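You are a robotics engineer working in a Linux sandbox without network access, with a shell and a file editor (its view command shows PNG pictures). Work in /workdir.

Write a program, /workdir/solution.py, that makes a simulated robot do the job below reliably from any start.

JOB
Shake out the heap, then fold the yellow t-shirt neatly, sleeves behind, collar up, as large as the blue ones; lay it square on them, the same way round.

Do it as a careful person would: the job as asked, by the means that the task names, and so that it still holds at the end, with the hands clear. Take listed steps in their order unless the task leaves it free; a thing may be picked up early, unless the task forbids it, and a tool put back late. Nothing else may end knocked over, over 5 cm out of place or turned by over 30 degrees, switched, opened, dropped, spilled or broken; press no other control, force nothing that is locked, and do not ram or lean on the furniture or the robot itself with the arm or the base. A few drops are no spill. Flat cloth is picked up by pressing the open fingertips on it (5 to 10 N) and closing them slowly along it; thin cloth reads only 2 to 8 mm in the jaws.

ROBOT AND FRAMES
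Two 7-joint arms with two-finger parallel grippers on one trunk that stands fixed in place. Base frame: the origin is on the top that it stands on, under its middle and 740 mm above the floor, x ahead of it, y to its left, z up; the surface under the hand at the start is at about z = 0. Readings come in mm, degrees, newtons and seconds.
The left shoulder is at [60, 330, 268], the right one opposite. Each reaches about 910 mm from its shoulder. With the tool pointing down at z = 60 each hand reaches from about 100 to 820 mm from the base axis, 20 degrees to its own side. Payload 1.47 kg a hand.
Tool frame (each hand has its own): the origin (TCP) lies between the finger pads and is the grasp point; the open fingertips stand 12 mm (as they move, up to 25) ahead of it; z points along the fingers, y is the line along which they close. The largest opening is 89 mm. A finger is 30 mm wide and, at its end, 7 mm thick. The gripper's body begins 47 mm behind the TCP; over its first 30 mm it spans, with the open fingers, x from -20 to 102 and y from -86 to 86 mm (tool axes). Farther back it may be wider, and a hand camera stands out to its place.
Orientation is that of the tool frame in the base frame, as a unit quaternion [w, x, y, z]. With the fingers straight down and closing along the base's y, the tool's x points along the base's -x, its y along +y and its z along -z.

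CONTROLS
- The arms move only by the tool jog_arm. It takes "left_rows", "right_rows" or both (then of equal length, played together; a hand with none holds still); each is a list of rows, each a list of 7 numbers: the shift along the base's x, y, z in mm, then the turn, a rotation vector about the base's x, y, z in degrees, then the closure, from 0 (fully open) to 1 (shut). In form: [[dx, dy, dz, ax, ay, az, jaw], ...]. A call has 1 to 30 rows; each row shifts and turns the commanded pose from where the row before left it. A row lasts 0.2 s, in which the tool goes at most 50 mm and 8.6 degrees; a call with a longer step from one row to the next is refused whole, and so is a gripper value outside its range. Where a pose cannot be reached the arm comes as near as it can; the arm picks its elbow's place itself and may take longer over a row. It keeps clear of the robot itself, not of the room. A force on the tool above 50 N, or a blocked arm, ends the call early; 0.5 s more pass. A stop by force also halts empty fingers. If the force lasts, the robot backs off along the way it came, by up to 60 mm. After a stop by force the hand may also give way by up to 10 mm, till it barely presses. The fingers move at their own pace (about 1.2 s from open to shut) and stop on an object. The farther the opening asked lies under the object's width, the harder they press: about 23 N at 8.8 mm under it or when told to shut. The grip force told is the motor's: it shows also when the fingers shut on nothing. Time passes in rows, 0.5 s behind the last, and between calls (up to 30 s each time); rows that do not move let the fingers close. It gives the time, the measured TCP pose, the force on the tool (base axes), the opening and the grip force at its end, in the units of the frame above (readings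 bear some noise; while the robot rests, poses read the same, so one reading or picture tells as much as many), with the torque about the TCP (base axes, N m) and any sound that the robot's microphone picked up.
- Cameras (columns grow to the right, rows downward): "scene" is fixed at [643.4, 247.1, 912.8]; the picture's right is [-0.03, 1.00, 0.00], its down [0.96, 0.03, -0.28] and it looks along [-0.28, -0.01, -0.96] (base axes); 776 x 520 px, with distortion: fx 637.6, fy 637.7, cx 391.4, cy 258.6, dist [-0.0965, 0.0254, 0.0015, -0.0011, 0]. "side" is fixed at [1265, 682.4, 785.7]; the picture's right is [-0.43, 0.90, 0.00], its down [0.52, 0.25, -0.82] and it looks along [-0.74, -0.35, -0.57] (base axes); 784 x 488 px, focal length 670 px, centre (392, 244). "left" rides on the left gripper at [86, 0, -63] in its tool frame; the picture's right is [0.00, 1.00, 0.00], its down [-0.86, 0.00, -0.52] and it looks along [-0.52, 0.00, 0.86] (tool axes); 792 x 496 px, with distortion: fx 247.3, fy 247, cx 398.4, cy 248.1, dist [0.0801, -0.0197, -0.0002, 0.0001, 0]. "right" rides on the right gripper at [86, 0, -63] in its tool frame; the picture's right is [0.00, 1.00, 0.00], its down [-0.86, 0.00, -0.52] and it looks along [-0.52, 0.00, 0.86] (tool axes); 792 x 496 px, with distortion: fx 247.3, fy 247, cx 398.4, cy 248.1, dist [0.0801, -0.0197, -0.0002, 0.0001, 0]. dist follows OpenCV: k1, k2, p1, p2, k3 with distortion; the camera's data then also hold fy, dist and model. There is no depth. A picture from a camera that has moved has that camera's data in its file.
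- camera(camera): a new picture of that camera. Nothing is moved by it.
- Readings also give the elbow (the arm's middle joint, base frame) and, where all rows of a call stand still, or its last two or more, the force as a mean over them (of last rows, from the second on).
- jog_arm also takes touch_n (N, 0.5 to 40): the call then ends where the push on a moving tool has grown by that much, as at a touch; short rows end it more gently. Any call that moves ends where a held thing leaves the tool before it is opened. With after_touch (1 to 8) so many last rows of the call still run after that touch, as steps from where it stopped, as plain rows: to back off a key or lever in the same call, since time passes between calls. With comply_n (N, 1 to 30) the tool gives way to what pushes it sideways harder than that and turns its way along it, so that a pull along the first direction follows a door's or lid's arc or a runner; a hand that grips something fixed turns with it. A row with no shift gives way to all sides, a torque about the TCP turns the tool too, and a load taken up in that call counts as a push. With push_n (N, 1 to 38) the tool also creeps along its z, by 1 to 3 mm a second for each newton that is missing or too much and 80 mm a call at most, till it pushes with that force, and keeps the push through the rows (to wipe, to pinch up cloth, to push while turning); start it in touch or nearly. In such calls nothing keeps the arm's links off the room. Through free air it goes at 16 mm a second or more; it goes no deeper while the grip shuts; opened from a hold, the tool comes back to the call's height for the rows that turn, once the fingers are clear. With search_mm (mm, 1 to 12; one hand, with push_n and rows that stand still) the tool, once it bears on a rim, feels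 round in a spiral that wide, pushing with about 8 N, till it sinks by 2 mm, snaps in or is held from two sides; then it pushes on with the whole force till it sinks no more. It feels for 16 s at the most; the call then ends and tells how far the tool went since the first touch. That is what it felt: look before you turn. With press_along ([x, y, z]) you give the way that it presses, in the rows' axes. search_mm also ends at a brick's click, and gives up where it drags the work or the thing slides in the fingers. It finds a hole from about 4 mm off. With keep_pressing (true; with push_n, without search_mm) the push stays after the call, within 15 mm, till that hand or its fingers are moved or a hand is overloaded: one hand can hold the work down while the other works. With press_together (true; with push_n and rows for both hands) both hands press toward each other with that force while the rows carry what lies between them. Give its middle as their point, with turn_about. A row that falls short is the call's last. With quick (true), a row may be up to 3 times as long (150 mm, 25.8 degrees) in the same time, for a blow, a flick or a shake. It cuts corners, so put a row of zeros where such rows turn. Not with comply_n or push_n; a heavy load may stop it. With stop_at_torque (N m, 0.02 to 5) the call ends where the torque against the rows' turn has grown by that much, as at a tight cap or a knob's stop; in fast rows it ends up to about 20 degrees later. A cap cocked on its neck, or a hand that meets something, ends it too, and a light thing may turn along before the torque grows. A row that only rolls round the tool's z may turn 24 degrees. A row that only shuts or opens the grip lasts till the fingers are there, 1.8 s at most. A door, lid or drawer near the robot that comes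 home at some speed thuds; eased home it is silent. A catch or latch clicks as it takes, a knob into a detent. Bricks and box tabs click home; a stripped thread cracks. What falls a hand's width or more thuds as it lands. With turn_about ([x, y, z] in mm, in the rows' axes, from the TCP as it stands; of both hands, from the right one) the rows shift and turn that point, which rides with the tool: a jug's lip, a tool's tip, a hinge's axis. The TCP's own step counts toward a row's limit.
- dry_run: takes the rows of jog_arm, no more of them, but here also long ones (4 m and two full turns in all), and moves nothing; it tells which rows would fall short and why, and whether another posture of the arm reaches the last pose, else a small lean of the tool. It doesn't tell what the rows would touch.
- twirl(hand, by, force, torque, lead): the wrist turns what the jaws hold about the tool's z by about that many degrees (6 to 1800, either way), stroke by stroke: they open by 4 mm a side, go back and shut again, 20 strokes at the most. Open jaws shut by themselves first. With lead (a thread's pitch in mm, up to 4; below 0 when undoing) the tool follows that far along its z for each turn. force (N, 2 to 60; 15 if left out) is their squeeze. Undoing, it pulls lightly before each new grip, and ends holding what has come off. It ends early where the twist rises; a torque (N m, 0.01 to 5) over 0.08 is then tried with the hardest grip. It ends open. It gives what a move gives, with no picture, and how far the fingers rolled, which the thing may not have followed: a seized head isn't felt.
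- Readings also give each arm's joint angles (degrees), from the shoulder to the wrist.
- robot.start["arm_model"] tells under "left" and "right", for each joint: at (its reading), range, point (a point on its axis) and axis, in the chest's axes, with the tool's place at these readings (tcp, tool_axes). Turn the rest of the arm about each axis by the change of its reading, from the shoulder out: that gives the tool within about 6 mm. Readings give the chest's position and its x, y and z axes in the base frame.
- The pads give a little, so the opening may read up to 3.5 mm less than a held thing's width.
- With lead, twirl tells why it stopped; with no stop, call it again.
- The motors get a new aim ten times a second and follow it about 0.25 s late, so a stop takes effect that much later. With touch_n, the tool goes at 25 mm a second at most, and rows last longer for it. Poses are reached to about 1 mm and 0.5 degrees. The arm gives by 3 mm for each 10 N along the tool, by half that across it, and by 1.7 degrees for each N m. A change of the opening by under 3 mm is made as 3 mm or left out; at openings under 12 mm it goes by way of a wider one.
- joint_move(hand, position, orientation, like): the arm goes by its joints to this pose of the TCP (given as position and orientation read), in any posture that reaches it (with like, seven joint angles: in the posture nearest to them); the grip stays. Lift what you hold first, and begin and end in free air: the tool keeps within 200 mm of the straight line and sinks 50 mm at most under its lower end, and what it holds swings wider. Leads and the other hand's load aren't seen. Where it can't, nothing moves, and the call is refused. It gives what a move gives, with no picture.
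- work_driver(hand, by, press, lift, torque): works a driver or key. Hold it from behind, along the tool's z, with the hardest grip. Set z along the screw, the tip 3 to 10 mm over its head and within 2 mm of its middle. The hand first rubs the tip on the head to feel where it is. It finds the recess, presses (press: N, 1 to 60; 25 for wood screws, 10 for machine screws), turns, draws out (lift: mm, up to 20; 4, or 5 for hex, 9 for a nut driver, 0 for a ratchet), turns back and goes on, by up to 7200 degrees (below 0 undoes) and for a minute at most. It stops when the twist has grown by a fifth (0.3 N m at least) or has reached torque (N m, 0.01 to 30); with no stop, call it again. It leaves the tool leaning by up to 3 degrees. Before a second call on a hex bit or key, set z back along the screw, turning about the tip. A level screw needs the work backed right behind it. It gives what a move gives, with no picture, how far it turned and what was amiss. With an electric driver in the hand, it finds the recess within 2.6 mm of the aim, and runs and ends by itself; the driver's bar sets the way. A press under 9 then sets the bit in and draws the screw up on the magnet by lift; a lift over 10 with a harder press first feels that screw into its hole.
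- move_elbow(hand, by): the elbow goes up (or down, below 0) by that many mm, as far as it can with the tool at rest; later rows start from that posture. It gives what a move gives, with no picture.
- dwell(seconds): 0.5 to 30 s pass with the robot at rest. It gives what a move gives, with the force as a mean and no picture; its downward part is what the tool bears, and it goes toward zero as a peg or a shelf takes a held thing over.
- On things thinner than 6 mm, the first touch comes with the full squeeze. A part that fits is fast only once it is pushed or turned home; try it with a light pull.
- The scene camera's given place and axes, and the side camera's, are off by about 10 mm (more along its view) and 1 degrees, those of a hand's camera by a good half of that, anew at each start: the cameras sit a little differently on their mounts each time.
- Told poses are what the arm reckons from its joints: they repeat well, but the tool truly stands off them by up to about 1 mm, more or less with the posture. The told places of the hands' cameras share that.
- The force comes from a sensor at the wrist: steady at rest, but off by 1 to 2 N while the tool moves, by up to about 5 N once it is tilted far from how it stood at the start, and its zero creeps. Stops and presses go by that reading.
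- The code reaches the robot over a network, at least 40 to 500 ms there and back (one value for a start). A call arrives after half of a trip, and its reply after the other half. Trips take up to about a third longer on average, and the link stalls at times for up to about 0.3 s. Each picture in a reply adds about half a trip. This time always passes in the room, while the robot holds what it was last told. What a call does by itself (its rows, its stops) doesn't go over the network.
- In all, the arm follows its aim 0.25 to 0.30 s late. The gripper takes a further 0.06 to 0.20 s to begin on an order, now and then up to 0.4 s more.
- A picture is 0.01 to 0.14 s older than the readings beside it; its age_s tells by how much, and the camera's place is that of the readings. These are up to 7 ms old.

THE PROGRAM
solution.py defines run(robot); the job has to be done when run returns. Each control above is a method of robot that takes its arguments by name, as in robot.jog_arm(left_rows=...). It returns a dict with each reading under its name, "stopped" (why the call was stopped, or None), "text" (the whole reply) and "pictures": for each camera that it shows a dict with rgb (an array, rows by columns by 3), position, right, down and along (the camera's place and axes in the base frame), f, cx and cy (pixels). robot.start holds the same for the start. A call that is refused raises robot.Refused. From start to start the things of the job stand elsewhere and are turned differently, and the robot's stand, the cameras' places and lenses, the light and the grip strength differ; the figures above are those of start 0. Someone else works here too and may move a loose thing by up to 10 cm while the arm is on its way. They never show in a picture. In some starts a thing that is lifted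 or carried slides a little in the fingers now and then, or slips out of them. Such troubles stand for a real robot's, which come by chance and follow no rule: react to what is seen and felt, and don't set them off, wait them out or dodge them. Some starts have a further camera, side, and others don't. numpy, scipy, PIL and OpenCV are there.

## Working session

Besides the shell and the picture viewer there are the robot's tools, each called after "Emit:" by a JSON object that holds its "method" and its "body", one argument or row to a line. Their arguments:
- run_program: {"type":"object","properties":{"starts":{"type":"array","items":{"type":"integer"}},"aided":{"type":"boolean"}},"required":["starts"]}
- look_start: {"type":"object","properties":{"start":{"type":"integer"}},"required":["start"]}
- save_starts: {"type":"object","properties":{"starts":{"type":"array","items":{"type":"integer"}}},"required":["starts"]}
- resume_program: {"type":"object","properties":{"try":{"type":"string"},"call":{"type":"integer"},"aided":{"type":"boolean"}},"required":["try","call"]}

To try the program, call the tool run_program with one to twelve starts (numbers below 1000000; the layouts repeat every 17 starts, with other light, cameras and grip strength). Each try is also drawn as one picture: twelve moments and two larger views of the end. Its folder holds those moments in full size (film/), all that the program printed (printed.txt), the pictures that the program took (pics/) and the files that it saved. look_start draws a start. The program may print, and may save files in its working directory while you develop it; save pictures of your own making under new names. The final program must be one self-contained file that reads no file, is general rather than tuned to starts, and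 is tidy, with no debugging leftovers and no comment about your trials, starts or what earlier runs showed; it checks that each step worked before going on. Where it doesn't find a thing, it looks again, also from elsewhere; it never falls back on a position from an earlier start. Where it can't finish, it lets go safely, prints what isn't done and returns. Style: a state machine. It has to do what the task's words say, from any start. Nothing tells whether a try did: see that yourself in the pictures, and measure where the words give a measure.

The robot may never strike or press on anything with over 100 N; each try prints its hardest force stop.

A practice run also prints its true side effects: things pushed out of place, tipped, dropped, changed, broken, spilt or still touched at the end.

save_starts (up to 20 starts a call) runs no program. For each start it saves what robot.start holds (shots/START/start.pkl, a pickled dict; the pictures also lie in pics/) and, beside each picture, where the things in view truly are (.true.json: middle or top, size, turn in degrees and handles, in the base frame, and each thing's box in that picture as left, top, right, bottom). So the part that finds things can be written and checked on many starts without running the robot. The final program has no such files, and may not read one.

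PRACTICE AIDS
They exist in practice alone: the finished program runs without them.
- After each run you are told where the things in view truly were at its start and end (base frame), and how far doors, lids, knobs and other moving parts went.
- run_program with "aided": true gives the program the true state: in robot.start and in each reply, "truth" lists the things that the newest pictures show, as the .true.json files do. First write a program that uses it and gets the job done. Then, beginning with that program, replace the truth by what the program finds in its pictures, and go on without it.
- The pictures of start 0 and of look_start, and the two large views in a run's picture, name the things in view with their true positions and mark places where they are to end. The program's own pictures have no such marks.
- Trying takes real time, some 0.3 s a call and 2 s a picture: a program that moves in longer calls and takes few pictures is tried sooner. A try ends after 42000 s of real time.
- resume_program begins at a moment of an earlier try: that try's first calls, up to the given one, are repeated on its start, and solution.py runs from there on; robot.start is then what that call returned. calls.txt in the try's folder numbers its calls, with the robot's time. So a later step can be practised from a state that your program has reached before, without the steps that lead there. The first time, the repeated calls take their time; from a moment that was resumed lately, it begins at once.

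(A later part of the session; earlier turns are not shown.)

```bash
cd /workdir; cat src/d_sight.py
```

```text
# ---------------------------------------------------------------- seeing

FINGER_SPHERES = np.array([(0, side * y, z - TIP, r) for side in (-1, 1)
                           for y, z, r in ((49, 3, 15), (50, -14, 17), (54, -32, 21), (72, -48, 24))]
                          + [(0, 0, -110, 44)], float)
POLE_SPHERES = np.array([(*(np.array(a) + t * np.subtract(b, a)), radius + 8) for a, b, radius in POLE
                         for t in np.linspace(0, 1, int(norm(np.subtract(b, a)) / radius) + 2)])


def tints(rgb, blur=0.8):
    """Warmth (yellow against blue), redness (red against green) and brightness of each pixel."""
    smooth = cv2.GaussianBlur(rgb.astype(np.float32), (0, 0), blur) + 3
    red, green, blue = np.moveaxis(np.log(smooth), -1, 0)
    return (red + green) / 2 - blue, red - green, smooth.mean(2)


def yellowness(rgb):
    """Above 0 on the yellow shirt."""
    warmth, redness, brightness = tints(rgb)
    least = 0.54 - 0.14 * np.clip((35 - brightness) / 20, 0, 1)
    return np.minimum(warmth - least, np.minimum(redness + 0.05, 0.3 + 0.2 * warmth - redness) * 3)


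def blueness(rgb):
    """Above 0 on the blue shirts."""
    warmth, redness, _ = tints(rgb, 1.2)
    return np.minimum(-0.09 - warmth, -0.1 - redness)


def grey_warmth(warmth, redness, brightness):
    """The warmth of grey things in a picture: the colder of its two peaks, grey and wood."""
    usable = (brightness > 45) & (brightness < 235) & (redness > -0.2)
    counts, edges = np.histogram(warmth[usable], bins=120, range=(-0.4, 0.8))
    counts, levels = np.sqrt(ndi.gaussian_filter1d(counts.astype(float), 2.5)), (edges[1:] + edges[:-1]) / 2
    wood = ndi.maximum_filter1d(np.r_[counts[27:], np.zeros(27)], 11)
    score = (counts + 0.05 * counts.max()) * (wood + 0.25 * counts.max()) * np.exp(-((levels - 0.04) / 0.3) ** 2)
    return levels[score.argmax()]


def find_room(views, bases):
    """Fit the table's outline to the wood in the views; the walls are where no veined floor shows beyond it."""
    step = 6
    line = np.arange(-1410, 1411, step)
    cells = np.stack([*np.meshgrid(line, line, indexing="ij"), np.zeros((len(line),) * 2)], -1)
    wood, plain, veins = np.zeros((3,) + cells.shape[:2], np.float32)
    for view in views:
        warmth, redness, brightness = tints(view.rgb, 1.2)
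        warmth = warmth - grey_warmth(warmth, redness, brightness)
        telling = (brightness > 35) & (warmth > -0.2) & (warmth < 0.8) & (redness > -0.25)
        votes = np.where(telling, np.where(warmth > 0.135, 1, -1), 0).astype(np.float32)
        shade = np.log(view.rgb.mean(2, dtype=np.float32) + 5)
        grain = np.abs(cv2.GaussianBlur(shade, (0, 0), 1.5) - cv2.GaussianBlur(shade, (0, 0), 4))
        grain = cv2.medianBlur(np.clip(grain * 3000, 0, 255).astype(np.uint8), 31).astype(np.float32)
        pixels = view.project(cells)
        votes = cv2.remap(votes, pixels, None, cv2.INTER_NEAREST) * (norm(cells - view.position) < 3 * view.position[2])
        wood += votes > 0
        plain += votes < 0
        veins += (votes < 0) * cv2.remap(grain, pixels, None, cv2.INTER_NEAREST)
    score = np.where(wood > 0, 1, np.where(plain > 0, -0.6, 0)).astype(np.float32)
    fits = []
    for angle in np.arange(180.0):
        turned = cv2.warpAffine(score, cv2.getRotationMatrix2D((len(line) // 2,) * 2, -angle, 1), score.shape)
        inside = cv2.boxFilter(turned, -1, (int(TABLE_DEPTH / step), int(TABLE_LENGTH / step)),
                               normalize=False, borderType=cv2.BORDER_CONSTANT)
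        for base in bases:
            inside[np.abs(line - base @ heading(angle)) > TABLE_LENGTH / 2 - 30] = -1e8
            inside[:, np.abs(line - base @ heading(angle + 90)) > TABLE_DEPTH / 2 - 30] = -1e8
        i, j = np.unravel_index(inside.argmax(), inside.shape)
        fits.append((inside[i, j], angle, line[i], line[j]))
    _, angle, middle_u, middle_v = max(fits)
    u, v = cells @ heading(angle) - middle_u, cells @ heading(angle + 90) - middle_v
    known = (plain > 0) & (wood == 0)

    def floor_share(beyond, beside):
        strip = known & (beyond > 30) & (beyond < 300) & beside
        return (veins[strip] > 25 * plain[strip]).sum() / (50 + strip.sum())

    side = np.sign(sum(s * (floor_share(s * u - TABLE_LENGTH / 2, np.abs(v) < 300)
                            - floor_share(s * v - TABLE_DEPTH / 2, np.abs(u) < TABLE_LENGTH / 2)) for s in (1, -1))) or 1
    return Room(angle - 180 * (side < 0), side * middle_u + TABLE_LENGTH / 2, side * middle_v + TABLE_DEPTH / 2)


class TableEdges:
    """Keeps the room's place true to the table's edges, as the hands' cameras come to see them from near."""

    def __init__(self, room):
        self.room, self.first = room, np.array([room.table.angle, room.end, room.wall])
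        corners = room.table.corners()
        self.places = np.linspace(corners, np.roll(corners, -1, 0), 25)[2:-2].reshape(-1, 3)
        self.outward = np.tile(heading(room.table.angle + np.array([180, 270, 0, 90])), (21, 1))
        self.found, self.errors = self.places.copy(), np.full(len(self.places), 1e4)

    def add(self, view):
        """Find where the wood ends, across each edge, and fit the room to the surest of all that has been found.
        A view is the less sure the more it slants, and from beyond an edge it also shows the table's flank."""
        probes = self.places[:, None] + np.arange(-50, 51, 2.0)[:, None] * self.outward[:, None]
        pixels, rays = view.project(probes), self.places - view.position
        warmth = cv2.remap(tints(view.rgb)[0], pixels, None, cv2.INTER_LINEAR)
        errors = 2 + (0.01 * norm(rays) ** 2 + 100 * np.maximum(-(rays * self.outward).sum(1), 0)) / view.position[2]
        better = (view.holds(pixels).all(1) & unhidden(view.position, probes[:, ::10], view.blinds).all(1) & (errors < self.errors)
                  & (np.ptp(warmth, axis=1) < 0.5) & (warmth[:, :8].mean(1) > warmth[:, -8:].mean(1) + 0.1))
        self.found[better] = probes[better, ndi.gaussian_filter1d(warmth[better], 2, axis=1, order=1).argmin(1)]
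        self.errors[better] = errors[better]

        def misses(pose):
            return np.r_[Room(*pose).on_table(self.found) / self.errors, (pose - self.first) * [1.2, 0.1, 0.1]]

        self.room.place(*least_squares(misses, self.first, loss="soft_l1").x)


def unhidden(eye, points, spheres):
    """Whether each point can be seen from the eye past the spheres (x, y, z, radius). Eyes may be many."""
    rays = points - eye[..., None, :]
    length = norm(rays)[..., None]
    centres = spheres[..., :3] - eye[..., None, :]
    along = rays @ np.swapaxes(centres, -1, -2) / length
    nearest = np.clip(along, 0, length)
    squares = (centres ** 2).sum(-1)[..., None, :] - 2 * along * nearest + nearest ** 2
    return (squares > spheres[..., None, :, 3] ** 2).all(-1)


def with_radii(centres, radii):
    return np.concatenate([centres, np.broadcast_to(radii[:, None], centres.shape[:-1] + (1,))], -1)


def own_blinds(centres, position, frame):
    """The spheres of an arm that can stand before its own hand camera."""
    fingers = position[..., None, :] + FINGER_SPHERES[:, :3] @ np.swapaxes(frame, -1, -2)
    return np.concatenate([with_radii(centres[..., :WRIST, :], RADII[:WRIST] + 10),
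                           with_radii(fingers, FINGER_SPHERES[:, 3])], -2)


class Grid:
    """Level cells; columns run along the base's x, rows along its y."""

    def __init__(self, origin, step):
        self.origin, self.step = origin, step

    def index(self, points):
        return (np.asarray(points)[..., :2] - self.origin[:2]) / self.step

    def place(self, indices):
        indices = np.asarray(indices, float)
        return np.concatenate([self.origin[:2] + indices * self.step, 0 * indices[..., :1]], -1)

    def at(self, values, points):
        column, row = np.moveaxis(self.index(points), -1, 0)
        found = ndi.map_coordinates(values, [np.ravel(row), np.ravel(column)], order=1, mode="nearest")
        return found.reshape(row.shape)


class Chart(Grid):
    """A square as seen from above, put together from views, the most trusted first.
    What it shows is taken to lie at a height over the table or, if draped, over the table and the pile."""

    def __init__(self, centre, half, views, room, height, draped=True, step=2.0):
        super().__init__(at_height(centre, height) - [half, half, 0], step)
        line = np.arange(int(2 * half / step) // 5 * 5) * step
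        self.cells = self.origin + np.stack([*np.meshgrid(line, line), np.zeros((len(line),) * 2)], -1)
        self.cells[..., 2] += draped * room.ground(self.cells)
        self.near_table = room.on_table(self.cells) > -70
        self.source = np.full(self.cells.shape[:2], -1)
        self.layers = []
        coarse = self.cells[2::5, 2::5]
        for index, view in enumerate(views):
            pixels = view.project(self.cells)
            clear = unhidden(view.position, coarse.reshape(-1, 3), view.blinds).reshape(coarse.shape[:2])
            if view.position[2] > SHELF_HEIGHT:
                for level in (SHELF_HEIGHT, min(SHELF_HEIGHT + 200, view.position[2])):
                    crossing = coarse + (view.position - coarse) * level / view.position[2]
                    clear &= crossing @ room.axes[1] < room.wall - SHELF_DEPTH - 15
            seen = np.kron(clear, np.ones((5, 5), bool))
            seen &= view.holds(pixels)
            self.source[seen & (self.source < 0)] = index
            self.layers.append((view, pixels))

    def merged(self, measure, unknown=-1):
        """A measure of the pictures, laid out on the chart."""
        layers = [cv2.remap(measure(view.rgb), pixels, None, cv2.INTER_LINEAR) for view, pixels in self.layers]
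        merged = np.full_like(layers[0], unknown)
        for index, values in enumerate(layers):
            merged[self.source == index] = values[self.source == index]
        return merged

    def outline(self, colour, least=4000.0):
        """The outline of the largest patch of a colour, or None."""
        mask = largest_patch((self.merged(colour) > 0) & self.near_table)
        return Outline(self, mask) if mask.sum() * self.step ** 2 > least else None

    def hidden(self, points):
        """Whether no view shows these points."""
        return self.at(np.pad(self.source[1:-1, 1:-1] < 0, 1, constant_values=True).astype(float), points) > 0


def largest_patch(mask):
    labels, count = ndi.label(ndi.binary_opening(mask, iterations=1))
    if not count:
        return np.zeros_like(mask)
    return ndi.binary_fill_holes(labels == np.bincount(labels.ravel())[1:].argmax() + 1)


class Outline:
    """The outline of a patch on a grid: its rim in steps of about 8 mm, with the way inward at each."""

    def __init__(self, grid, mask):
        self.grid, self.mask = grid, mask
        self.area = mask.sum() * grid.step ** 2
        inner, outer = (cv2.distanceTransform(m.astype(np.uint8), cv2.DIST_L2, 5) for m in (mask, ~mask))
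        self.depth = (inner - outer - mask + 0.5) * grid.step
        stride = int(8 / grid.step)
        self.points = grid.place(np.argwhere(mask[::stride, ::stride])[:, ::-1] * stride)
        self.centre = self.points.mean(0)
        contour = max(cv2.findContours(mask.astype(np.uint8), cv2.RETR_EXTERNAL, cv2.CHAIN_APPROX_NONE)[0], key=len)
        line = ndi.gaussian_filter1d(grid.place(contour[::-1, 0]), 3.5 / grid.step, axis=0, mode="wrap")
        line = np.r_[line, line[:1]]
        along = np.r_[0, np.cumsum(norm(np.diff(line, axis=0)))]
        steps = np.linspace(0, along[-1], max(int(along[-1] / 8), 8), endpoint=False)
        self.rim = np.stack([np.interp(steps, along, column) for column in line.T], 1)
        self.inward = np.cross(UP, unit(ndi.gaussian_filter1d(self.rim, 2.2, axis=0, order=1, mode="wrap")))

    def inside(self, points):
        """How far inside the outline the points lie."""
        return self.grid.at(self.depth, points)

    def extent(self, start, direction):
        """How far the patch reaches from a point in a direction."""
        steps = np.arange(0, 400.0)
        return np.max(steps[self.inside(start + steps[:, None] * direction) > 0], initial=0)

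    def tip(self, near, outward):
        """The corner that points outward, near a point."""
        apart = norm(self.rim - at_height(near, 0))
        rim = self.rim[apart < max(60, apart.min() + 30)]
        out = rim @ outward
        middle = np.average(rim, 0, np.maximum(out - out.max() + 14, 0))
        return middle + outward * (out.max() - middle @ outward)

    def box(self, eye=None, height=0.0):
        """The rectangle along the patch's four edges. An eye beyond an edge also sees the flank under it."""
        angle = cv2.minAreaRect(self.rim[:, :2].astype(np.float32))[2]
        for _ in range(3):
            frame, edges, slopes = Frame(self.centre, angle), [], []
            for outward in heading(angle + np.array([-90.0, 0, 90, 180])):
                out, along = (self.rim - frame.origin) @ outward, (self.rim - frame.origin) @ np.cross(UP, outward)
                on_edge = (out > 0) & (np.abs(along - (along.max() + along.min()) / 2) < 0.36 * np.ptp(along))
                edges.append(np.percentile(out[on_edge], 60))
                slopes.append(np.polyfit(along[on_edge], out[on_edge], 1)[0])
                if eye is not None:
                    edges[-1] -= max((eye - frame.origin) @ outward - edges[-1], 0) * height / eye[2]
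            angle -= np.degrees(np.median(slopes))
        right, top, left, bottom = edges
        return Box(frame.at([(right - left) / 2, (top - bottom) / 2]), frame.angle, [right + left, top + bottom], height)

    def features(self):
        """The shape as seen from each point of the rim, in that point's own axes."""
        count = len(self.rim)
        axes = np.stack([self.inward, np.cross(self.inward, UP)], 1)
        steps = np.array([2, 4, 7, 12, 20, 34])
        steps = np.r_[steps, -steps]
        neighbours = self.rim[(np.arange(count)[:, None] + steps) % count] - self.rim[:, None]
        neighbours = neighbours @ np.swapaxes(axes, 1, 2) / (4.0 * np.abs(steps)[:, None])
        radii = np.repeat([45.0, 95, 170, 270, 390], 9)
        fan = heading(np.outer([34, 30, 26, 20, 15], np.arange(-4, 5)).ravel())[:, :2] * radii[:, None]
        around = np.tanh(self.inside(self.rim[:, None] + fan @ axes) / (0.3 * radii))
        middle = (axes @ (self.centre - self.rim)[..., None])[..., 0] / 120
        whole = np.tile([self.area / 4e4 - 2.7, count / 50 - 3.5], (count, 1))
        return np.c_[neighbours.reshape(count, -1), around, middle, whole].astype(np.float32)


def drawn(corners):
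    """The outline of a polygon."""
    grid = Grid(corners.min(0) - 40, 2.0)
    mask = np.zeros(grid.index(corners.max(0) + 40).astype(int)[::-1], np.uint8)
    return Outline(grid, cv2.fillPoly(mask, [grid.index(corners).round().astype(np.int32)], 1) > 0)


# The right half of the flat shirt's outline, from the middle of the hem.
HEM, ARMPIT, CUFF, SLEEVE_TIP = (170, 0), (170, 265), (206, 260), (262, 340)
SHOULDER_TIP, NECK_SIDE, NAPE = (149, 427), (54, 473), (0, 462)
LENGTH = NECK_SIDE[1]


def pattern(folds=None):
    """Points round the flat shirt. Folds tell for each side (1, -1) that is folded in how far out the fold lies."""
    pieces = []
    for side in (1, -1):
        corners = [HEM, ARMPIT, CUFF, SLEEVE_TIP, SHOULDER_TIP]
        if folds and side in folds:
            corners = [(folds[side], 0), (folds[side], np.interp(folds[side], *zip(NECK_SIDE, SHOULDER_TIP)))]
        corners = np.array([(0, 0), *corners, NECK_SIDE, NAPE])[::side] * [side, 1]
        pieces += [np.linspace(a, b, int(norm(b - a) / 15) + 1, endpoint=False) for a, b in zip(corners, corners[1:])]
    return np.concatenate(pieces)


def fit_pattern(outline, points, guesses):
    """The frame near one of the guesses in which the points lie best on the outline."""
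    def depths(pose):
        return np.r_[outline.inside(Frame([pose[0], pose[1], 0], pose[2] / 3).at(points)), 0.3 * (pose - first)]

    fits = []
    for guess in guesses:
        pose = first = np.r_[guess.origin[:2], 3 * guess.angle]
        for scale in (40, 7):
            fit = least_squares(depths, pose, loss="cauchy", f_scale=scale, max_nfev=25,
                                jac=lambda p: np.stack([depths(p + d) - depths(p - d) for d in np.eye(3)], 1) / 2)
            pose = fit.x
        fits.append((fit.cost, pose))
    pose = min(fits, key=by_cost)[1]
    return Frame([pose[0], pose[1], 0], pose[2] / 3)


def find_collar(views, frame, neck, height, play=24):
    """Look for the dark band of the front neckline under a point of the frame. Gives its contrast and its shift."""
    arc = np.radians(np.arange(-60, 61, 6.0))
    normal = np.stack([np.sin(arc), -np.cos(arc)], 1)
    shifts = np.stack(np.meshgrid(*[np.arange(-play, play + 1, 2.0)] * 2), -1).reshape(-1, 2)
    best = (0.0, np.zeros(2))
    for view in views:
        probes = frame.at(neck + 70 * normal[::4]) + height * UP
        pixels = view.project(probes)
        if not (unhidden(view.position, probes, view.blinds).all() and view.holds(pixels).all()):
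            continue
        shade = np.log(cv2.GaussianBlur(view.rgb.mean(2, dtype=np.float32), (0, 0), 1.1) + 5)
        for radius in (50, 58, 66):
            rings = [np.add(neck, [0, radius - 64]) + shifts[:, None] + (radius + d) * normal for d in (-11, 0, 11)]
            inner, band, outer = (cv2.remap(shade, view.project(frame.at(ring) + height * UP), None, cv2.INTER_LINEAR)
                                  for ring in rings)
            contrast = np.clip(np.minimum(inner, outer) - band, -0.1, 0.12).mean(1)
            best = max(best, (contrast.max(), shifts[contrast.argmax()]), key=lambda found: found[0])
    return best
```

```bash
cd /workdir; export OPENBLAS_NUM_THREADS=1; python dev/sheet.py 4 440 'runs/023_start3/c0*.jpg'; cat dev/spots.py | head -60; cat dev/land.py | head -40; cat dev/aid.py; cat dev/mock0.py | head -80
```

```text
import sys; sys.path.insert(0,'/workdir/dev')
from lib import *
from mock0 import Kin
PILES={2:(-211,99,50),3:(-262,231,44),4:(-268,172,38),5:(-237,176,20),6:(-201,173,65),7:(-189,150,49),9:(-164,121,61),10:(-172,147,35),12:(-227,122,50),13:(-271,166,27),16:(-295,261,60),15:(-250,-420,45)}
SIZE=np.array([215.,244.])
def true_pile(i):
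    k=Kin(i); b=[t for t in k.truth if 'blue' in t['name']]
    if b and i%17 not in(15,): return Box(b[0]['centre'],b[0]['yaw']+90,(210,233),41.)
    x,y,a=PILES[i%17]; return Box([x,y,0],a,(210,233),41.)
def handler(i):
    k=Kin(i); k.room.pile=true_pile(i); return Handler(Body(k),k.room)
def canvas(h):
    room=h.room; im=np.full((440,440,3),255,'u1'); px=lambda p:np.stack([220-p[...,1]/4.6,240-p[...,0]/4.6],-1).astype('i4')
    c=np.array([(room.end-a)*room.axes[0]+(room.wall-b)*room.axes[1] for a,b in((0,0),(1430,0),(1430,810),(0,810))]); cv2.fillPoly(im,[px(c)],(190,215,225)); cv2.line(im,px(c[0]),px(c[1]),(0,0,0),3)
    for p in h.planner.posts: cv2.circle(im,px(p),int(p[2]/4.6),(60,60,60),-1)
    cv2.fillPoly(im,[px(room.pile.corners())],(200,140,60)); cv2.circle(im,px(room.pile.at([0,100])),4,(90,40,0),-1); return im,px
def describe(c,full=True):
    if not c: return print('  no course')
    print('  COURSE strain %.1f cost %.1f'%(c.strain,c.cost),len(c.stages),'stages')
    for k in range(c.count*full):
        print('    ',k,*['%s %s yaw %4.0f lean %2.0f to %4.0f |'%(h[0],p.round(),bearing(f[:,0]),np.degrees(np.arccos(-f[2,2])),bearing(f[:,2])) for h,(p,f) in c.poses(k).items()])
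def sheet(ims,cols=3):
    while len(ims)%cols: ims.append(ims[0]*0)
    cv2.imwrite('/tmp/m.jpg',np.vstack([np.hstack(ims[i:i+cols]) for i in range(0,len(ims),cols)]))
"""which landings can be lifted to and drawn on from"""
import sys; sys.path.insert(0,'/workdir/dev')
from spots import *
PACK={2:(516,-66,41),3:(485,-2,39),5:(501,-12,34),9:(529,-104,21),0:(343,403,159),1:(361,368,165),8:(343,403,159),11:(343,403,159)}
for i in(6,7,10): PACK[i]=PACK[2]
for i in(4,12,13,16): PACK[i]=PACK[3]
if __name__=='__main__':
  for i in map(int,sys.argv[1:]):
    h=handler(i); c=Carrier(h,SIZE); pile=h.room.pile; x,y,a=PACK[i]; p=Box([x,y,0],a,(208,230)); o=drawn(p.corners()); t=time.time()
    d=c.draw(o,p); out=[f'{i}: direct {d and (len(d.course.hands),round(d.course.strain,1),round(c.misfit(d.goal)))}']; n=0
    for short,turn in c.LANDINGS:
        g=Box(pile.origin+short*heading(pile.angle+turn/2),pile.angle+turn,p.size)
        if h.free(g.corners(),30,500).min()<-10: out.append(f'({short},{turn}) blocked'); continue
        l=c.lift(o,p,g); d=l and short and c.draw(drawn(g.corners()),g)
        out.append(f'({short},{turn}) '+('-' if not l else 'L%.1f'%l.strain+(' D%d %.1f m%d'%(len(d.course.hands),d.course.strain,c.misfit(d.goal)) if d else ' nodraw'*bool(short))))
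        n+=bool(l)
        if n>=4: break
    print(' | '.join(out),'%.0fs'%(time.time()-t),flush=True)
"""logging wrapper round the robot"""
import sys; sys.path.insert(0,'/workdir/dev')
from lib import *
class Logged:
    def __init__(s,robot):
        s.r=robot; s.start=robot.start; s.Refused=robot.Refused; s.t0=s.tl=time.time(); s.n=0; s.f=open('log.pkl','wb'); s.yellow=None; s.blue=''; s.t=0; s.note(robot.start)
        print('clock',time.strftime('%H:%M:%S'))
    def note(s,r):
        for t in r.get('truth') or []:
            if 'yellow' in t['name']: s.yellow=t
        blue=[t for t in r.get('truth') or [] if 'blue' in t['name']]
        if blue: t=max(blue,key=lambda t:t['centre'][2]); s.blue='BLUE %s %s'%(t['centre'],t['yaw']+90)
    def __getattr__(s,name):
        def f(**k):
            t=time.time(); think=t-s.tl
            try: r=getattr(s.r,name)(**k)
            except s.Refused as e: print('REFUSED',name,e,flush=True); s.tl=time.time(); raise
            if name=='dry_run': print('  DRY',r['text'][:400].replace('\n',' | '),flush=True); s.tl=time.time(); return r
            s.n+=1; s.note(r); s.tl=time.time()
            pickle.dump((name,k,{a:b for a,b in r.items() if a!='pictures'}),s.f); s.f.flush()
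            dt=(r.get('time') or s.t)-s.t; s.t+=dt; rows=k.get('left_rows') or k.get('right_rows') or []
            print(s.n,name,k.get('camera') or k.get('hand') or len(rows),'push'*('push_n' in k),'| think %.1f real %.0f/%.0f t %.1f(+%.1f)'%(think,s.tl-t,s.tl-s.t0,s.t,dt),r['stopped'] or '',
              *([f"{h[0]}{np.round(r[h+'_position']).astype(int).tolist()} w{r[h+'_width']:.1f} f{norm(np.array(r[h+'_force'])):.0f}" for h in HANDS] if 'left_position' in r else []),
              *(['dq %.0f'%np.abs(np.array(k['like'])-r[k['hand']+'_joint angles']).max()] if name=='joint_move' else []),flush=True)
            return r
        return f
def true_pile(truth):
    if not any('blue' in t['name'] for t in truth): return Pile([-300,200,0],heading(45),(330,330),41)
    t=max([t for t in truth if 'blue' in t['name']],key=lambda t:t['centre'][2])
    return Pile(t['centre'],heading(t['yaw']+90),t['size'][:2],41)
def chart_picture(chart,outline=None,marks=()):
    im=np.ascontiguousarray(chart.merged(lambda rgb:rgb,0)[...,::-1]); im=np.clip(im*(110/max(np.median(im[chart.source>=0]),1)),0,255).astype('u1')
    if outline is not None: im[tuple(np.round(chart.index(outline.rim)).astype(int).T[::-1])]=(0,0,255)
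    im=np.ascontiguousarray(im.transpose(1,0,2)[::-1,::-1]); n=len(im)-1
    for name,p in marks:
        i=chart.index(p); c=(int(n-i[1]),int(n-i[0])); cv2.circle(im,c,3,(255,0,0),-1); cv2.putText(im,name,(c[0]+4,c[1]-4),0,.45,(255,255,255),1)
    return im
"""kinematics-only stand-in for the robot: catches exceptions"""
import sys; sys.path.insert(0,'/workdir/dev')
from lib import *
class Refused(Exception): pass
class Kin:
    Refused=Refused
    def __init__(s,i):
        s.start=start(i); s.arms=arms_of(s.start); s.q={h:np.radians(s.start[h+'_joint angles']) for h in HANDS}; s.w={h:88.8 for h in HANDS}; s.t=0
        a,e,w=ROOMS[i%17]; s.room=Room(a,e,w); s.pl=Planner(s.arms,s.room); s.minc=999; s.i=i
        th={}
        for f in glob.glob(f'/workdir/shots/{i}/pics/*.true.json'):
            for t in json.load(open(f))['things']: th[(t['name'],t['centre'][2])]=t
        s.truth=s.start['truth']=sorted(th.values(),key=lambda t:(t['name'][0]!='y',-t['centre'][2]))
    def reply(s,stopped=None):
        r=dict(stopped=stopped,text='',time=round(s.t,1),truth=s.truth)
        for h in HANDS:
            p,R=s.arms[h].pose(s.q[h][None]); x,y,z,w=Rotation.from_matrix(R[0]).as_quat()
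            r.update({h+'_position':p[0].tolist(),h+'_orientation':[w,x,y,z],h+'_joint angles':np.degrees(s.q[h]).tolist(),h+'_width':max(s.w[h],4),h+'_force':[0,0,0],h+'_gripper_force':0})
        return r
    def check(s,what):
        c=min(s.pl.clearance(h,s.q[h][None],s.arms[other(h)].spheres(s.q[other(h)][None])[0])[0] for h in HANDS)
        if c<10 and c<s.minc-3: print('   MOCK clearance',round(c),what,{h:(round(s.room.gaps(s.arms[h].spheres(s.q[h][None])[0])[4:].min()),int(s.room.gaps(s.arms[h].spheres(s.q[h][None])[0])[4:].argmin()+4),round(s.pl.clearance(h,s.q[h][None])[0]),s.arms[h].pose(s.q[h][None])[0][0].round().tolist()) for h in HANDS})
        s.minc=c if c<10 else 999
    def jog_arm(s,left_rows=None,right_rows=None,quick=False,**k):
        rows={h:np.array(r) for h,r in(('left',left_rows),('right',right_rows)) if r is not None}
        cmd={h:[a[0] for a in s.arms[h].pose(s.q[h][None])] for h in rows}; n=len(next(iter(rows.values())))
        assert n<=30 and not(quick and 'push_n' in k)
        for j in range(n):
            for h,r in rows.items():
                assert norm(r[j,:3])<=50*(1+2*quick) and norm(r[j,3:6])<=8.6*(1+2*quick) and 0<=r[j,6]<=1,r[j]
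                cmd[h]=[cmd[h][0]+r[j,:3],spin(np.radians(r[j,3:6]))@cmd[h][1]]
                q,m=s.arms[h].follow(s.q[h][None],*cmd[h],4); s.q[h]=q[0]; s.w[h]=89*(1-r[j,6])
                if m[0]>10: print('   MOCK miss',h,m)
            s.check('jog')
        s.t+=n*.2+.5; return s.reply()
    def joint_move(s,hand,position,orientation,like):
        a=s.q[hand]; b=np.radians(like)
        for t in np.linspace(0,1,12): s.q[hand]=a+t*(b-a); s.check('jm')
        s.t+=1.5+np.abs(b-a).max()*1.5; return s.reply()
    def dry_run(s,**k): return dict(text='',stopped=None)
    def dwell(s,seconds): s.t+=seconds; return s.reply()
    def camera(s,camera):
        p=dict(s.start['pictures'][camera])
        if camera in HANDS:
            P,R=[a[0] for a in s.arms[camera].pose(s.q[camera][None])]; ax=CAMERA_AXES@R.T
            p.update(position=P+R@CAMERA_PLACE,right=ax[0],down=ax[1],along=ax[2])
        v=View(p); im=np.zeros_like(p['rgb']); im[:]=(130,120,100)
        cv2.fillPoly(im,[v.project(np.array(s.truth[0]['corners'])*[1,1,0]).astype('i4')],(150,120,40)); p['rgb']=im
        return dict(stopped=None,text='',pictures={camera:p},truth=s.truth)
```

View /tmp/m.jpg

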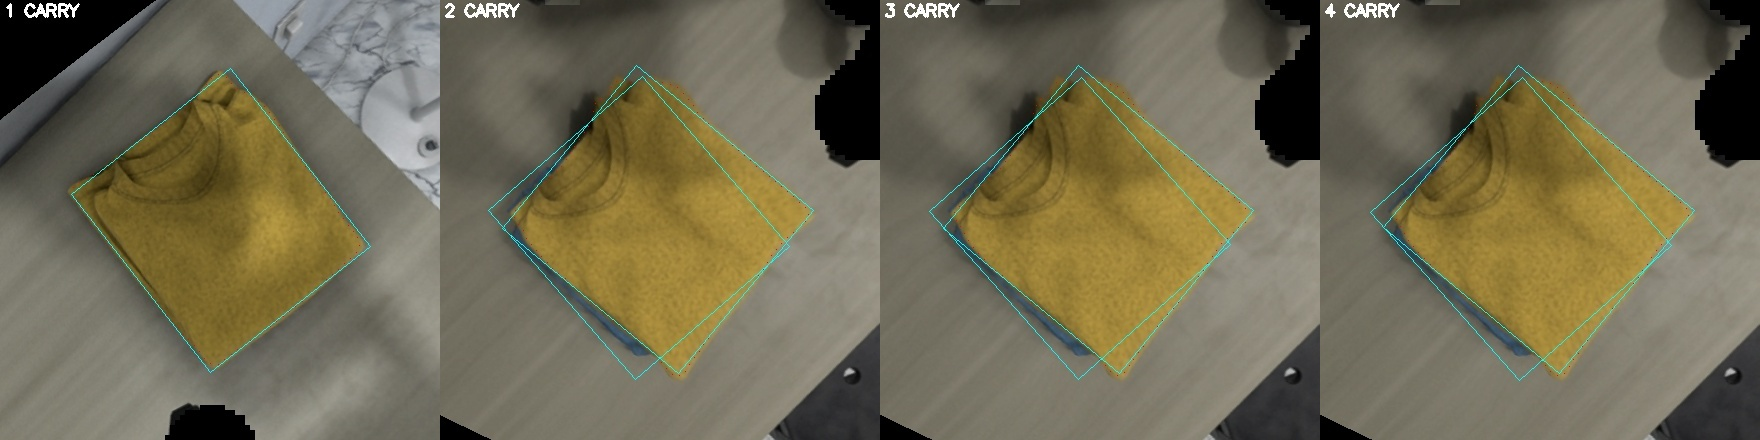

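```bash
cd /workdir; export OPENBLAS_NUM_THREADS=1; cat > /tmp/t2.py <<'E'
import sys; sys.path.insert(0,'/workdir/dev')
from land import *
import hooks
h=handler(3); pile=h.room.pile; c=Carrier(h,np.array([213,240.]))
log=[]
f=open('runs/023_start3/log.pkl','rb')
while True:
    try: log.append(pickle.load(f))
    except EOFError: break
h.body.now=log[33-3][2]
print({k:np.round(v) for k,v in h.body.now.items() if 'joint' in k})
print('limits',np.degrees(h.body.arms['right'].limits).round().T, h.bases)
p=Box(pile.at((20,-5)),pile.angle+9,(211,228)); m=c.plan(drawn(p.corners()),p); print(m.lifted,hooks.brief(m.course))
goals={k:v[0] for k,v in m.course.postures.items()}
print({k:np.degrees(v).round() for k,v in goals.items()})
for k in goals: print(k,h.planner.clearance(k,goals[k][None],h.body.arms[other(k)].spheres(goals[other(k)][None])[0]))
t=time.time()
for oth in ('tucked','goal','none'):
  for rep in range(3):
    q={'tucked':h.planner.tucked('left'),'goal':goals['left']}.get(oth)
    others=h.planner.columns['left'] if q is None else h.body.arms['left'].spheres(q[None])[0]
    r=h.planner.route('right',h.body.posture('right'),goals['right'],others,HOVER); print(oth,r and np.degrees(r).round(),round(time.time()-t,1))
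a=h.body.arms['right']
for q0 in range(60,175,10):
    q=np.radians(TUCKED*1.); q[0]=np.radians(q0); g=h.planner.gaps(a.spheres(q[None]),h.planner.columns['left'])[0]; print(q0,g.min().round(),g.argmin(),a.pose(q[None])[0].round())
E
python /tmp/t2.py
```

```text
{'left_joint angles': array([156., -47., -11., 147.,  12.,  71., -61.]), 'right_joint angles': array([ 32., -46.,  -8., 147.,  -6.,  78.,  23.])}
limits [[-175. -116. -175.   -3. -175.  -95. -175.]
 [ 175.  118.  175.  181.  175.  178.  175.]] {'left': array([ 60.1, 330. ,   0. ]), 'right': array([  60.1, -330. ,    0. ])}
False strain 0.5 cost 2 l[-279, 328, 55]>[-257, 340, 65] lean 16 r[-369, 207, 57]>[-370, 229, 64] lean 21
{'left': array([-150.,  -21.,  -14.,  146.,  -31.,   63.,  -81.]), 'right': array([156.,  43., -32.,  73.,  -0.,  60.,  75.])}
left [39.]
right [52.6]
tucked [[145. -44.  11. 170.  -9.  79.  55.]
 [156.  43. -32.  73.  -0.  60.  75.]] 0.6
tucked [[ 49. -51. -21. 163. -28. 100.  34.]
 [126. -52.   8. 148.  21.  94.  90.]
 [162. -25.  10. 129.  11.  61.  59.]
 [156.  43. -32.  73.  -0.  60.  75.]] 0.9
tucked [[123. -42.   7. 167.  17.  83.  24.]
 [169.  17. -13. 103.   6.  76.   8.]
 [156.  43. -32.  73.  -0.  60.  75.]] 1.4
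goal [[136. -52.  -8. 157. -10.  92.  78.]
 [154. -35.   1. 158.   2.  82.  63.]
 [156.  43. -32.  73.  -0.  60.  75.]] 1.9
goal [[116. -48.   6. 138.  -6.  99.  73.]
 [136. -44.  -9. 144.  24.  76.  77.]
 [169. -22.  -7.  87.  21.  69.  92.]
 [156.  43. -32.  73.  -0.  60.  75.]] 2.3
goal [[100. -45. -17. 164.  10.  88.  20.]
 [152. -48.  20. 150.  16.  73.  71.]
 [156.  43. -32.  73.  -0.  60.  75.]] 2.6
none [[103. -45.  -5. 159. -23.  91.  62.]
 [135. -32.  28. 155.   1.  83.  36.]
 [156.  43. -32.  73.  -0.  60.  75.]] 3.0
none [[101. -52.  -1. 163.  -4.  93.  31.]
 [150. -30.   6. 158.  20.  56.  36.]
 [156.  43. -32.  73.  -0.  60.  75.]] 3.4
none [[ 65. -47.  -9. 158.   1.  97.   5.]
 [125. -42.   6. 155.  23.  80.  52.]
 [169. -20. -11. 122. -25.  59.  23.]
 [156.  43. -32.  73.  -0.  60.  75.]] 4.0
60 134.0 33 [[ 192. -102.  181.]]
70 95.0 20 [[150. -83. 181.]]
80 54.0 20 [[106. -71. 181.]]
90 26.0 20 [[ 60. -67. 181.]]
100 -7.0 21 [[ 14. -71. 181.]]
110 -29.0 21 [[-30. -83. 181.]]
120 23.0 19 [[ -72. -102.  181.]]
130 46.0 19 [[-109. -128.  181.]]
140 86.0 19 [[-142. -161.  181.]]
150 123.0 13 [[-168. -198.  181.]]
160 134.0 33 [[-187. -240.  181.]]
170 134.0 33 [[-199. -284.  181.]]
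```

```bash
cd /workdir; export OPENBLAS_NUM_THREADS=1; python - <<'E'
s=open('/tmp/t2.py').read().split("t=time.time()")[0]
s+='''
t=time.time()
for oth in ('now','tucked','goal','none'):
  for rep in range(3):
    q={'tucked':h.planner.tucked('right'),'goal':goals['right'],'now':h.body.posture('right')}.get(oth)
    others=h.planner.columns['right'] if q is None else h.body.arms['right'].spheres(q[None])[0]
    r=h.planner.route('left',h.body.posture('left'),goals['left'],others,HOVER); print(oth,r and len(r),round(time.time()-t,1))
a=h.body.arms['left']
for q0 in range(-170,175,20):
    q=np.radians(TUCKED*1.); q[0]=np.radians(q0); g=h.planner.gaps(a.spheres(q[None]),h.planner.columns['right'])[0]; print(q0,g.min().round(),g.argmin(),a.pose(q[None])[0].round())
print(h.room.end,h.room.wall,h.room.from_walls(h.bases['left']))
for rep in range(3):
    try: print(len(h.steps(goals)),round(time.time()-t,1))
    except Trouble as e: print(e,round(time.time()-t,1))
'''
open('/tmp/t3.py','w').write(s)
E
python /tmp/t3.py
```

```text
{'left_joint angles': array([156., -47., -11., 147.,  12.,  71., -61.]), 'right_joint angles': array([ 32., -46.,  -8., 147.,  -6.,  78.,  23.])}
limits [[-175. -116. -175.   -3. -175.  -95. -175.]
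 [ 175.  118.  175.  181.  175.  178.  175.]] {'left': array([ 60.1, 330. ,   0. ]), 'right': array([  60.1, -330. ,    0. ])}
False strain 0.5 cost 2 l[-279, 328, 55]>[-257, 340, 65] lean 16 r[-369, 207, 57]>[-370, 229, 64] lean 21
{'left': array([-150.,  -21.,  -14.,  146.,  -31.,   63.,  -81.]), 'right': array([156.,  43., -32.,  73.,  -0.,  60.,  75.])}
left [39.]
right [52.6]
now None 1.1
now None 2.3
now None 3.5
tucked None 4.6
tucked None 5.7
tucked None 6.6
goal None 7.4
goal None 8.2
goal None 8.9
none None 9.8
none None 10.6
none None 11.5
-170 48.0 9 [[-199.  376.  181.]]
-150 49.0 9 [[-168.  462.  181.]]
-130 51.0 9 [[-109.  532.  181.]]
-110 53.0 10 [[-30. 577. 181.]]
-90 -24.0 21 [[ 60. 593. 181.]]
-70 -93.0 21 [[150. 577. 181.]]
-50 -125.0 21 [[229. 532. 181.]]
-30 -114.0 21 [[288. 462. 181.]]
-10 -63.0 21 [[319. 376. 181.]]
10 23.0 21 [[319. 284. 181.]]
30 48.0 9 [[288. 198. 181.]]
50 48.0 9 [[229. 128. 181.]]
70 48.0 9 [[150.  83. 181.]]
90 26.0 19 [[ 60.  67. 181.]]
110 -29.0 21 [[-30.  83. 181.]]
130 36.0 7 [[-109.  128.  181.]]
150 43.0 5 [[-168.  198.  181.]]
170 48.0 9 [[-199.  284.  181.]]
519 543 267.1576446591278
there is no free way for the arms 30.6
there is no free way for the arms 53.3
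there is no free way for the arms 72.4
```

```bash
cd /workdir; export OPENBLAS_NUM_THREADS=1; python - <<'E'
import sys; sys.path.insert(0,'dev')
from ed import edit
edit('src/b_arm.py',
("""        q[:, 0] = hand * around - 0.7 * q[:, 2]
""","""        q[:, 0] = hand * around - 0.7 * q[:, 2]
        q[:, 0] -= 2 * np.pi * np.round((q[:, 0] - self.limits[0].mean()) / (2 * np.pi))
"""),
("""    def follow(self, q, position, frame, steps):
""","""    def confine(self, room):
        \"\"\"An arm that stands too near a wall to turn past it keeps to the side that it is on.\"\"\"
        q = np.tile(np.radians(TUCKED), (70, 1))
        q[:, 0] = np.linspace(*self.limits[0], len(q))
        gaps = (room.from_walls(self.spheres(q)) - RADII).min(1)
        if gaps.min() < -50:
            self.limits[0, int(q[gaps.argmin(), 0] > self.at[0])] = q[gaps.argmin(), 0]

    def follow(self, q, position, frame, steps):
"""),
("""        self.arms, self.room = arms, room
        self.rng = np.random.default_rng(0)
""","""        self.arms, self.room = arms, room
        for arm in arms.values():
            arm.confine(room)
        self.rng = np.random.default_rng(0)
"""))
edit('src/e_moves.py',
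("""        self.bases = {hand: arm.base for hand, arm in body.arms.items()}
""","""        self.bases = {hand: arm.base for hand, arm in body.arms.items()}
        self.tried = []         # the grips that the hands have set out for since the last pinch
"""),
("""        return sorted((way for way in ways if way[0] < 38), key=by_cost)
""","""        return sorted((way for way in ways if way[0] < 38 and self.failures(way[1]) < 3), key=by_cost)

    def failures(self, grips):
        return sum(all(hand in grips and norm(grips[hand].middle - grip.middle) < 30 for hand, grip in tried.items())
                   for tried in self.tried)
"""),
("""        goals = {hand: postures[0] for hand, postures in course.postures.items()}
        if len(goals) == 1:
""","""        self.tried.append(course.grips)
        goals = {hand: postures[0] for hand, postures in course.postures.items()}
        if len(goals) == 1:
"""),
("""        grips = course.grips
        down, openings""","""        grips, self.tried = course.grips, []
        down, openings"""))
E
cat > /tmp/t4.py <<'E'
import sys; sys.path.insert(0,'/workdir/dev')
from lib import *
from mock0 import Kin
for i in range(17):
    k=Kin(i); print(i,{h:(np.degrees(a.limits[0]).round().tolist(),round(np.degrees(a.at[0])),round(k.start[h+'_joint angles'][0])) for h,a in k.arms.items()})
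E
python /tmp/t4.py; python /tmp/t3.py | tail -4; python /tmp/t3.py 2>&1 | head -6
```

```text
0 {'left': ([-134.0, 175.0], -53, -53), 'right': ([-134.0, 175.0], 42, 42)}
1 {'left': ([-134.0, 175.0], -53, -53), 'right': ([-134.0, 175.0], 47, 47)}
2 {'left': ([-43.0, 175.0], 45, 45), 'right': ([-175.0, 175.0], -55, -55)}
3 {'left': ([-43.0, 175.0], 43, 43), 'right': ([-175.0, 175.0], -57, -57)}
4 {'left': ([-43.0, 175.0], 44, 44), 'right': ([-175.0, 175.0], -60, -60)}
5 {'left': ([-43.0, 175.0], 32, 32), 'right': ([-175.0, 175.0], -58, -58)}
6 {'left': ([-43.0, 175.0], 42, 42), 'right': ([-175.0, 175.0], -51, -51)}
7 {'left': ([-43.0, 175.0], 25, 25), 'right': ([-175.0, 175.0], -62, -62)}
8 {'left': ([-134.0, 175.0], -44, -44), 'right': ([-134.0, 175.0], 32, 32)}
9 {'left': ([-43.0, 175.0], 36, 36), 'right': ([-175.0, 175.0], -58, -58)}
10 {'left': ([-43.0, 175.0], 38, 38), 'right': ([-175.0, 175.0], -69, -69)}
11 {'left': ([-134.0, 175.0], -54, -54), 'right': ([-134.0, 175.0], 43, 43)}
12 {'left': ([-43.0, 175.0], 45, 45), 'right': ([-175.0, 175.0], -57, -57)}
13 {'left': ([-43.0, 175.0], 26, 26), 'right': ([-175.0, 175.0], -58, -58)}
14 {'left': ([-175.0, 175.0], -52, -52), 'right': ([-134.0, 175.0], 32, 32)}
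15 {'left': ([-134.0, 175.0], 73, 72), 'right': ([-175.0, 175.0], 65, 65)}
16 {'left': ([-43.0, 175.0], 29, 29), 'right': ([-175.0, 175.0], -54, -54)}
519 543 267.1576446591278
6 2.1
5 2.9
6 4.3
{'left_joint angles': array([156., -47., -11., 147.,  12.,  71., -61.]), 'right_joint angles': array([ 32., -46.,  -8., 147.,  -6.,  78.,  23.])}
limits [[-175. -116. -175.   -3. -175.  -95. -175.]
 [ 175.  118.  175.  181.  175.  178.  175.]] {'left': array([ 60.1, 330. ,   0. ]), 'right': array([  60.1, -330. ,    0. ])}
False strain 1.7 cost 5 l[-279, 328, 57]>[-257, 340, 64] lean 21 r[-369, 207, 57]>[-370, 229, 65] lean 22
{'left': array([ 166.,  -13.,   19.,  137.,   -6.,   67., -100.]), 'right': array([164.,  43., -38.,  79.,  -5.,  54.,  81.])}
left [28.9]
```

```bash
cd /workdir; export OPENBLAS_NUM_THREADS=1; cp q/done/t04.py q/t05.py; cat solution.py; (FLAT=1 B1=1 ELL=10 MOST=9 dev/mk.sh 0 14 4 > /dev/null 2>&1 &)
```

```text
import sys; sys.path.insert(0,'/workdir/dev')
from lab2 import run
```

Emit:
{"method": "resume_program", "body": {
  "try": "019_start3",
  "call": 256,
  "aided": true
}}

```text
start 3: the program ran to its end; ended at 588 s after 53 calls; force stops 0; side effects: none; picture: runs/024_start3/film.png
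truly, at the start (base frame, mm): yellow t-shirt middle [177.0, -116.0, 35.0], its own corners (two of the hem, then the upper outer ends) [[100.0, -139.0, 2.0], [167.0, -93.0, 1.0], [227.0, -203.0, 1.0], [95.0, -68.0, 3.0]], the middle of its top edge [282.0, -132.0, 2.0], 18% lying open
truly, at the end (base frame, mm): yellow t-shirt middle [-259.0, 222.0, 57.0], its own corners (two of the hem, then the upper outer ends) [[-201.0, 329.0, 50.0], [-144.0, 258.0, 57.0], [-258.0, 161.0, 60.0], [-308.0, 237.0, 50.0]], the middle of its top edge [-182.0, 299.0, 51.0], 25% lying open; folded blue t-shirt middle [-257.0, 236.0, 31.0], turned -42.0 degrees
truly, parts that move: floor fan vanes turns from 0 (shut) to 180 (open) degrees: 0 at the start, 0 to 0 on the way, 0 at the end
01 t 567.7(+0.0) 
  PACKET at [ 25.2 -16.3] turn 5.7 size [216.8 226.5] want [213.2 240.5] misfit 38 {'size': 0.7, 'sticking out': 0.38, 'corners': 0.39, 'collar': 0.36} own [-253.6  208.4] 49.5 pile [-259.3  237.9] 43.9 clock 589
    TRUE {'centre': [-260.0, 204.0, 56.0], 'size': None, 'yaw': None, 'top_z': 82.0, 'neck': [-189.0, 286.0, 53.0], 'corners': [[-255.0, 65.0, 53.0], [-111.0, 242.0, 51.0], [-244.0, 358.0, 52.0], [-405.0, 190.0, 56.0]]} BLUE [-257.0, 236.0, 31.0] 48.0
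bringing the folded shirt onto the pile
  TAKE 7 keys strain 0.2 cost 1 l[-313, 284, 53]>[-298, 307, 63] lean 7
36 joint_move left  | think 1.2 real 9/611 t 572.0(+4.3)  l[-250, 284, 203] w88.7 f0 r[313, -36, 244] w88.7 f0 dq 3
37 joint_move left  | think 0.0 real 5/616 t 573.9(+1.9)  l[-318, 283, 183] w88.7 f0 r[313, -36, 244] w88.7 f0 dq 3
  DRY every row is in reach
38 camera left  | think 0.0 real 2/619 t 573.9(+0.0) 
  AIM left [0.  1.5] 0s
39 jog_arm 5  | think 0.3 real 18/637 t 576.2(+2.3)  l[-316, 286, 80] w42.0 f1 r[314, -36, 244] w88.7 f0
40 jog_arm 4 push | think 0.0 real 56/694 t 578.2(+2.0)  l[-306, 274, 76] w6.8 f5 r[314, -36, 244] w88.7 f0
  PINCH l w6.8 z51 0s
41 camera left  | think 0.0 real 6/700 t 578.2(+0.0) 
42 jog_arm 5  | think 0.0 real 55/755 t 580.2(+2.0)  l[-306, 314, 83] w6.1 f1 r[314, -36, 244] w88.7 f1
43 camera side  | think 0.0 real 5/760 t 580.2(+0.0) 
44 jog_arm 6  | think 0.0 real 38/798 t 582.3(+2.1)  l[-324, 334, 191] w75.6 f0 r[314, -36, 244] w88.7 f0
checking the folded shirt
45 joint_move left  | think 0.2 real 5/803 t 584.6(+2.3)  l[-128, 256, 165] w88.7 f0 r[314, -36, 244] w88.7 f0 dq 3
46 joint_move left  | think 0.0 real 3/806 t 585.8(+1.2)  l[-206, 210, 301] w88.7 f1 r[314, -36, 244] w88.7 f0 dq 4
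47 camera left  | think 0.0 real 2/808 t 585.8(+0.0) 
48 camera right  | think 0.0 real 2/810 t 585.8(+0.0) 
49 camera scene  | think 0.0 real 2/811 t 585.8(+0.0) 
  PACKET at [10.8 -2.2] turn -2.4 size [215.  219.2] want [213.2 240.5] misfit 16 {'size': 1.06, 'sticking out': 0.47, 'corners': 0.32, 'collar': 0.55} own [-253.4  228.6] 41.5 pile [-259.3  237.9] 43.9 clock 800
    TRUE {'centre': [-259.0, 222.0, 57.0], 'size': None, 'yaw': None, 'top_z': 86.0, 'neck': [-182.0, 299.0, 51.0], 'corners': [[-109.0, 241.0, 48.0], [-233.0, 367.0, 51.0], [-402.0, 228.0, 53.0], [-272.0, 86.0, 68.0]]} BLUE [-257.0, 236.0, 31.0] 48.0
done
50 camera side  | think 0.7 real 3/815 t 585.8(+0.0) 
51 camera scene  | think 0.0 real 2/816 t 585.8(+0.0) 
END 17:57:29
```

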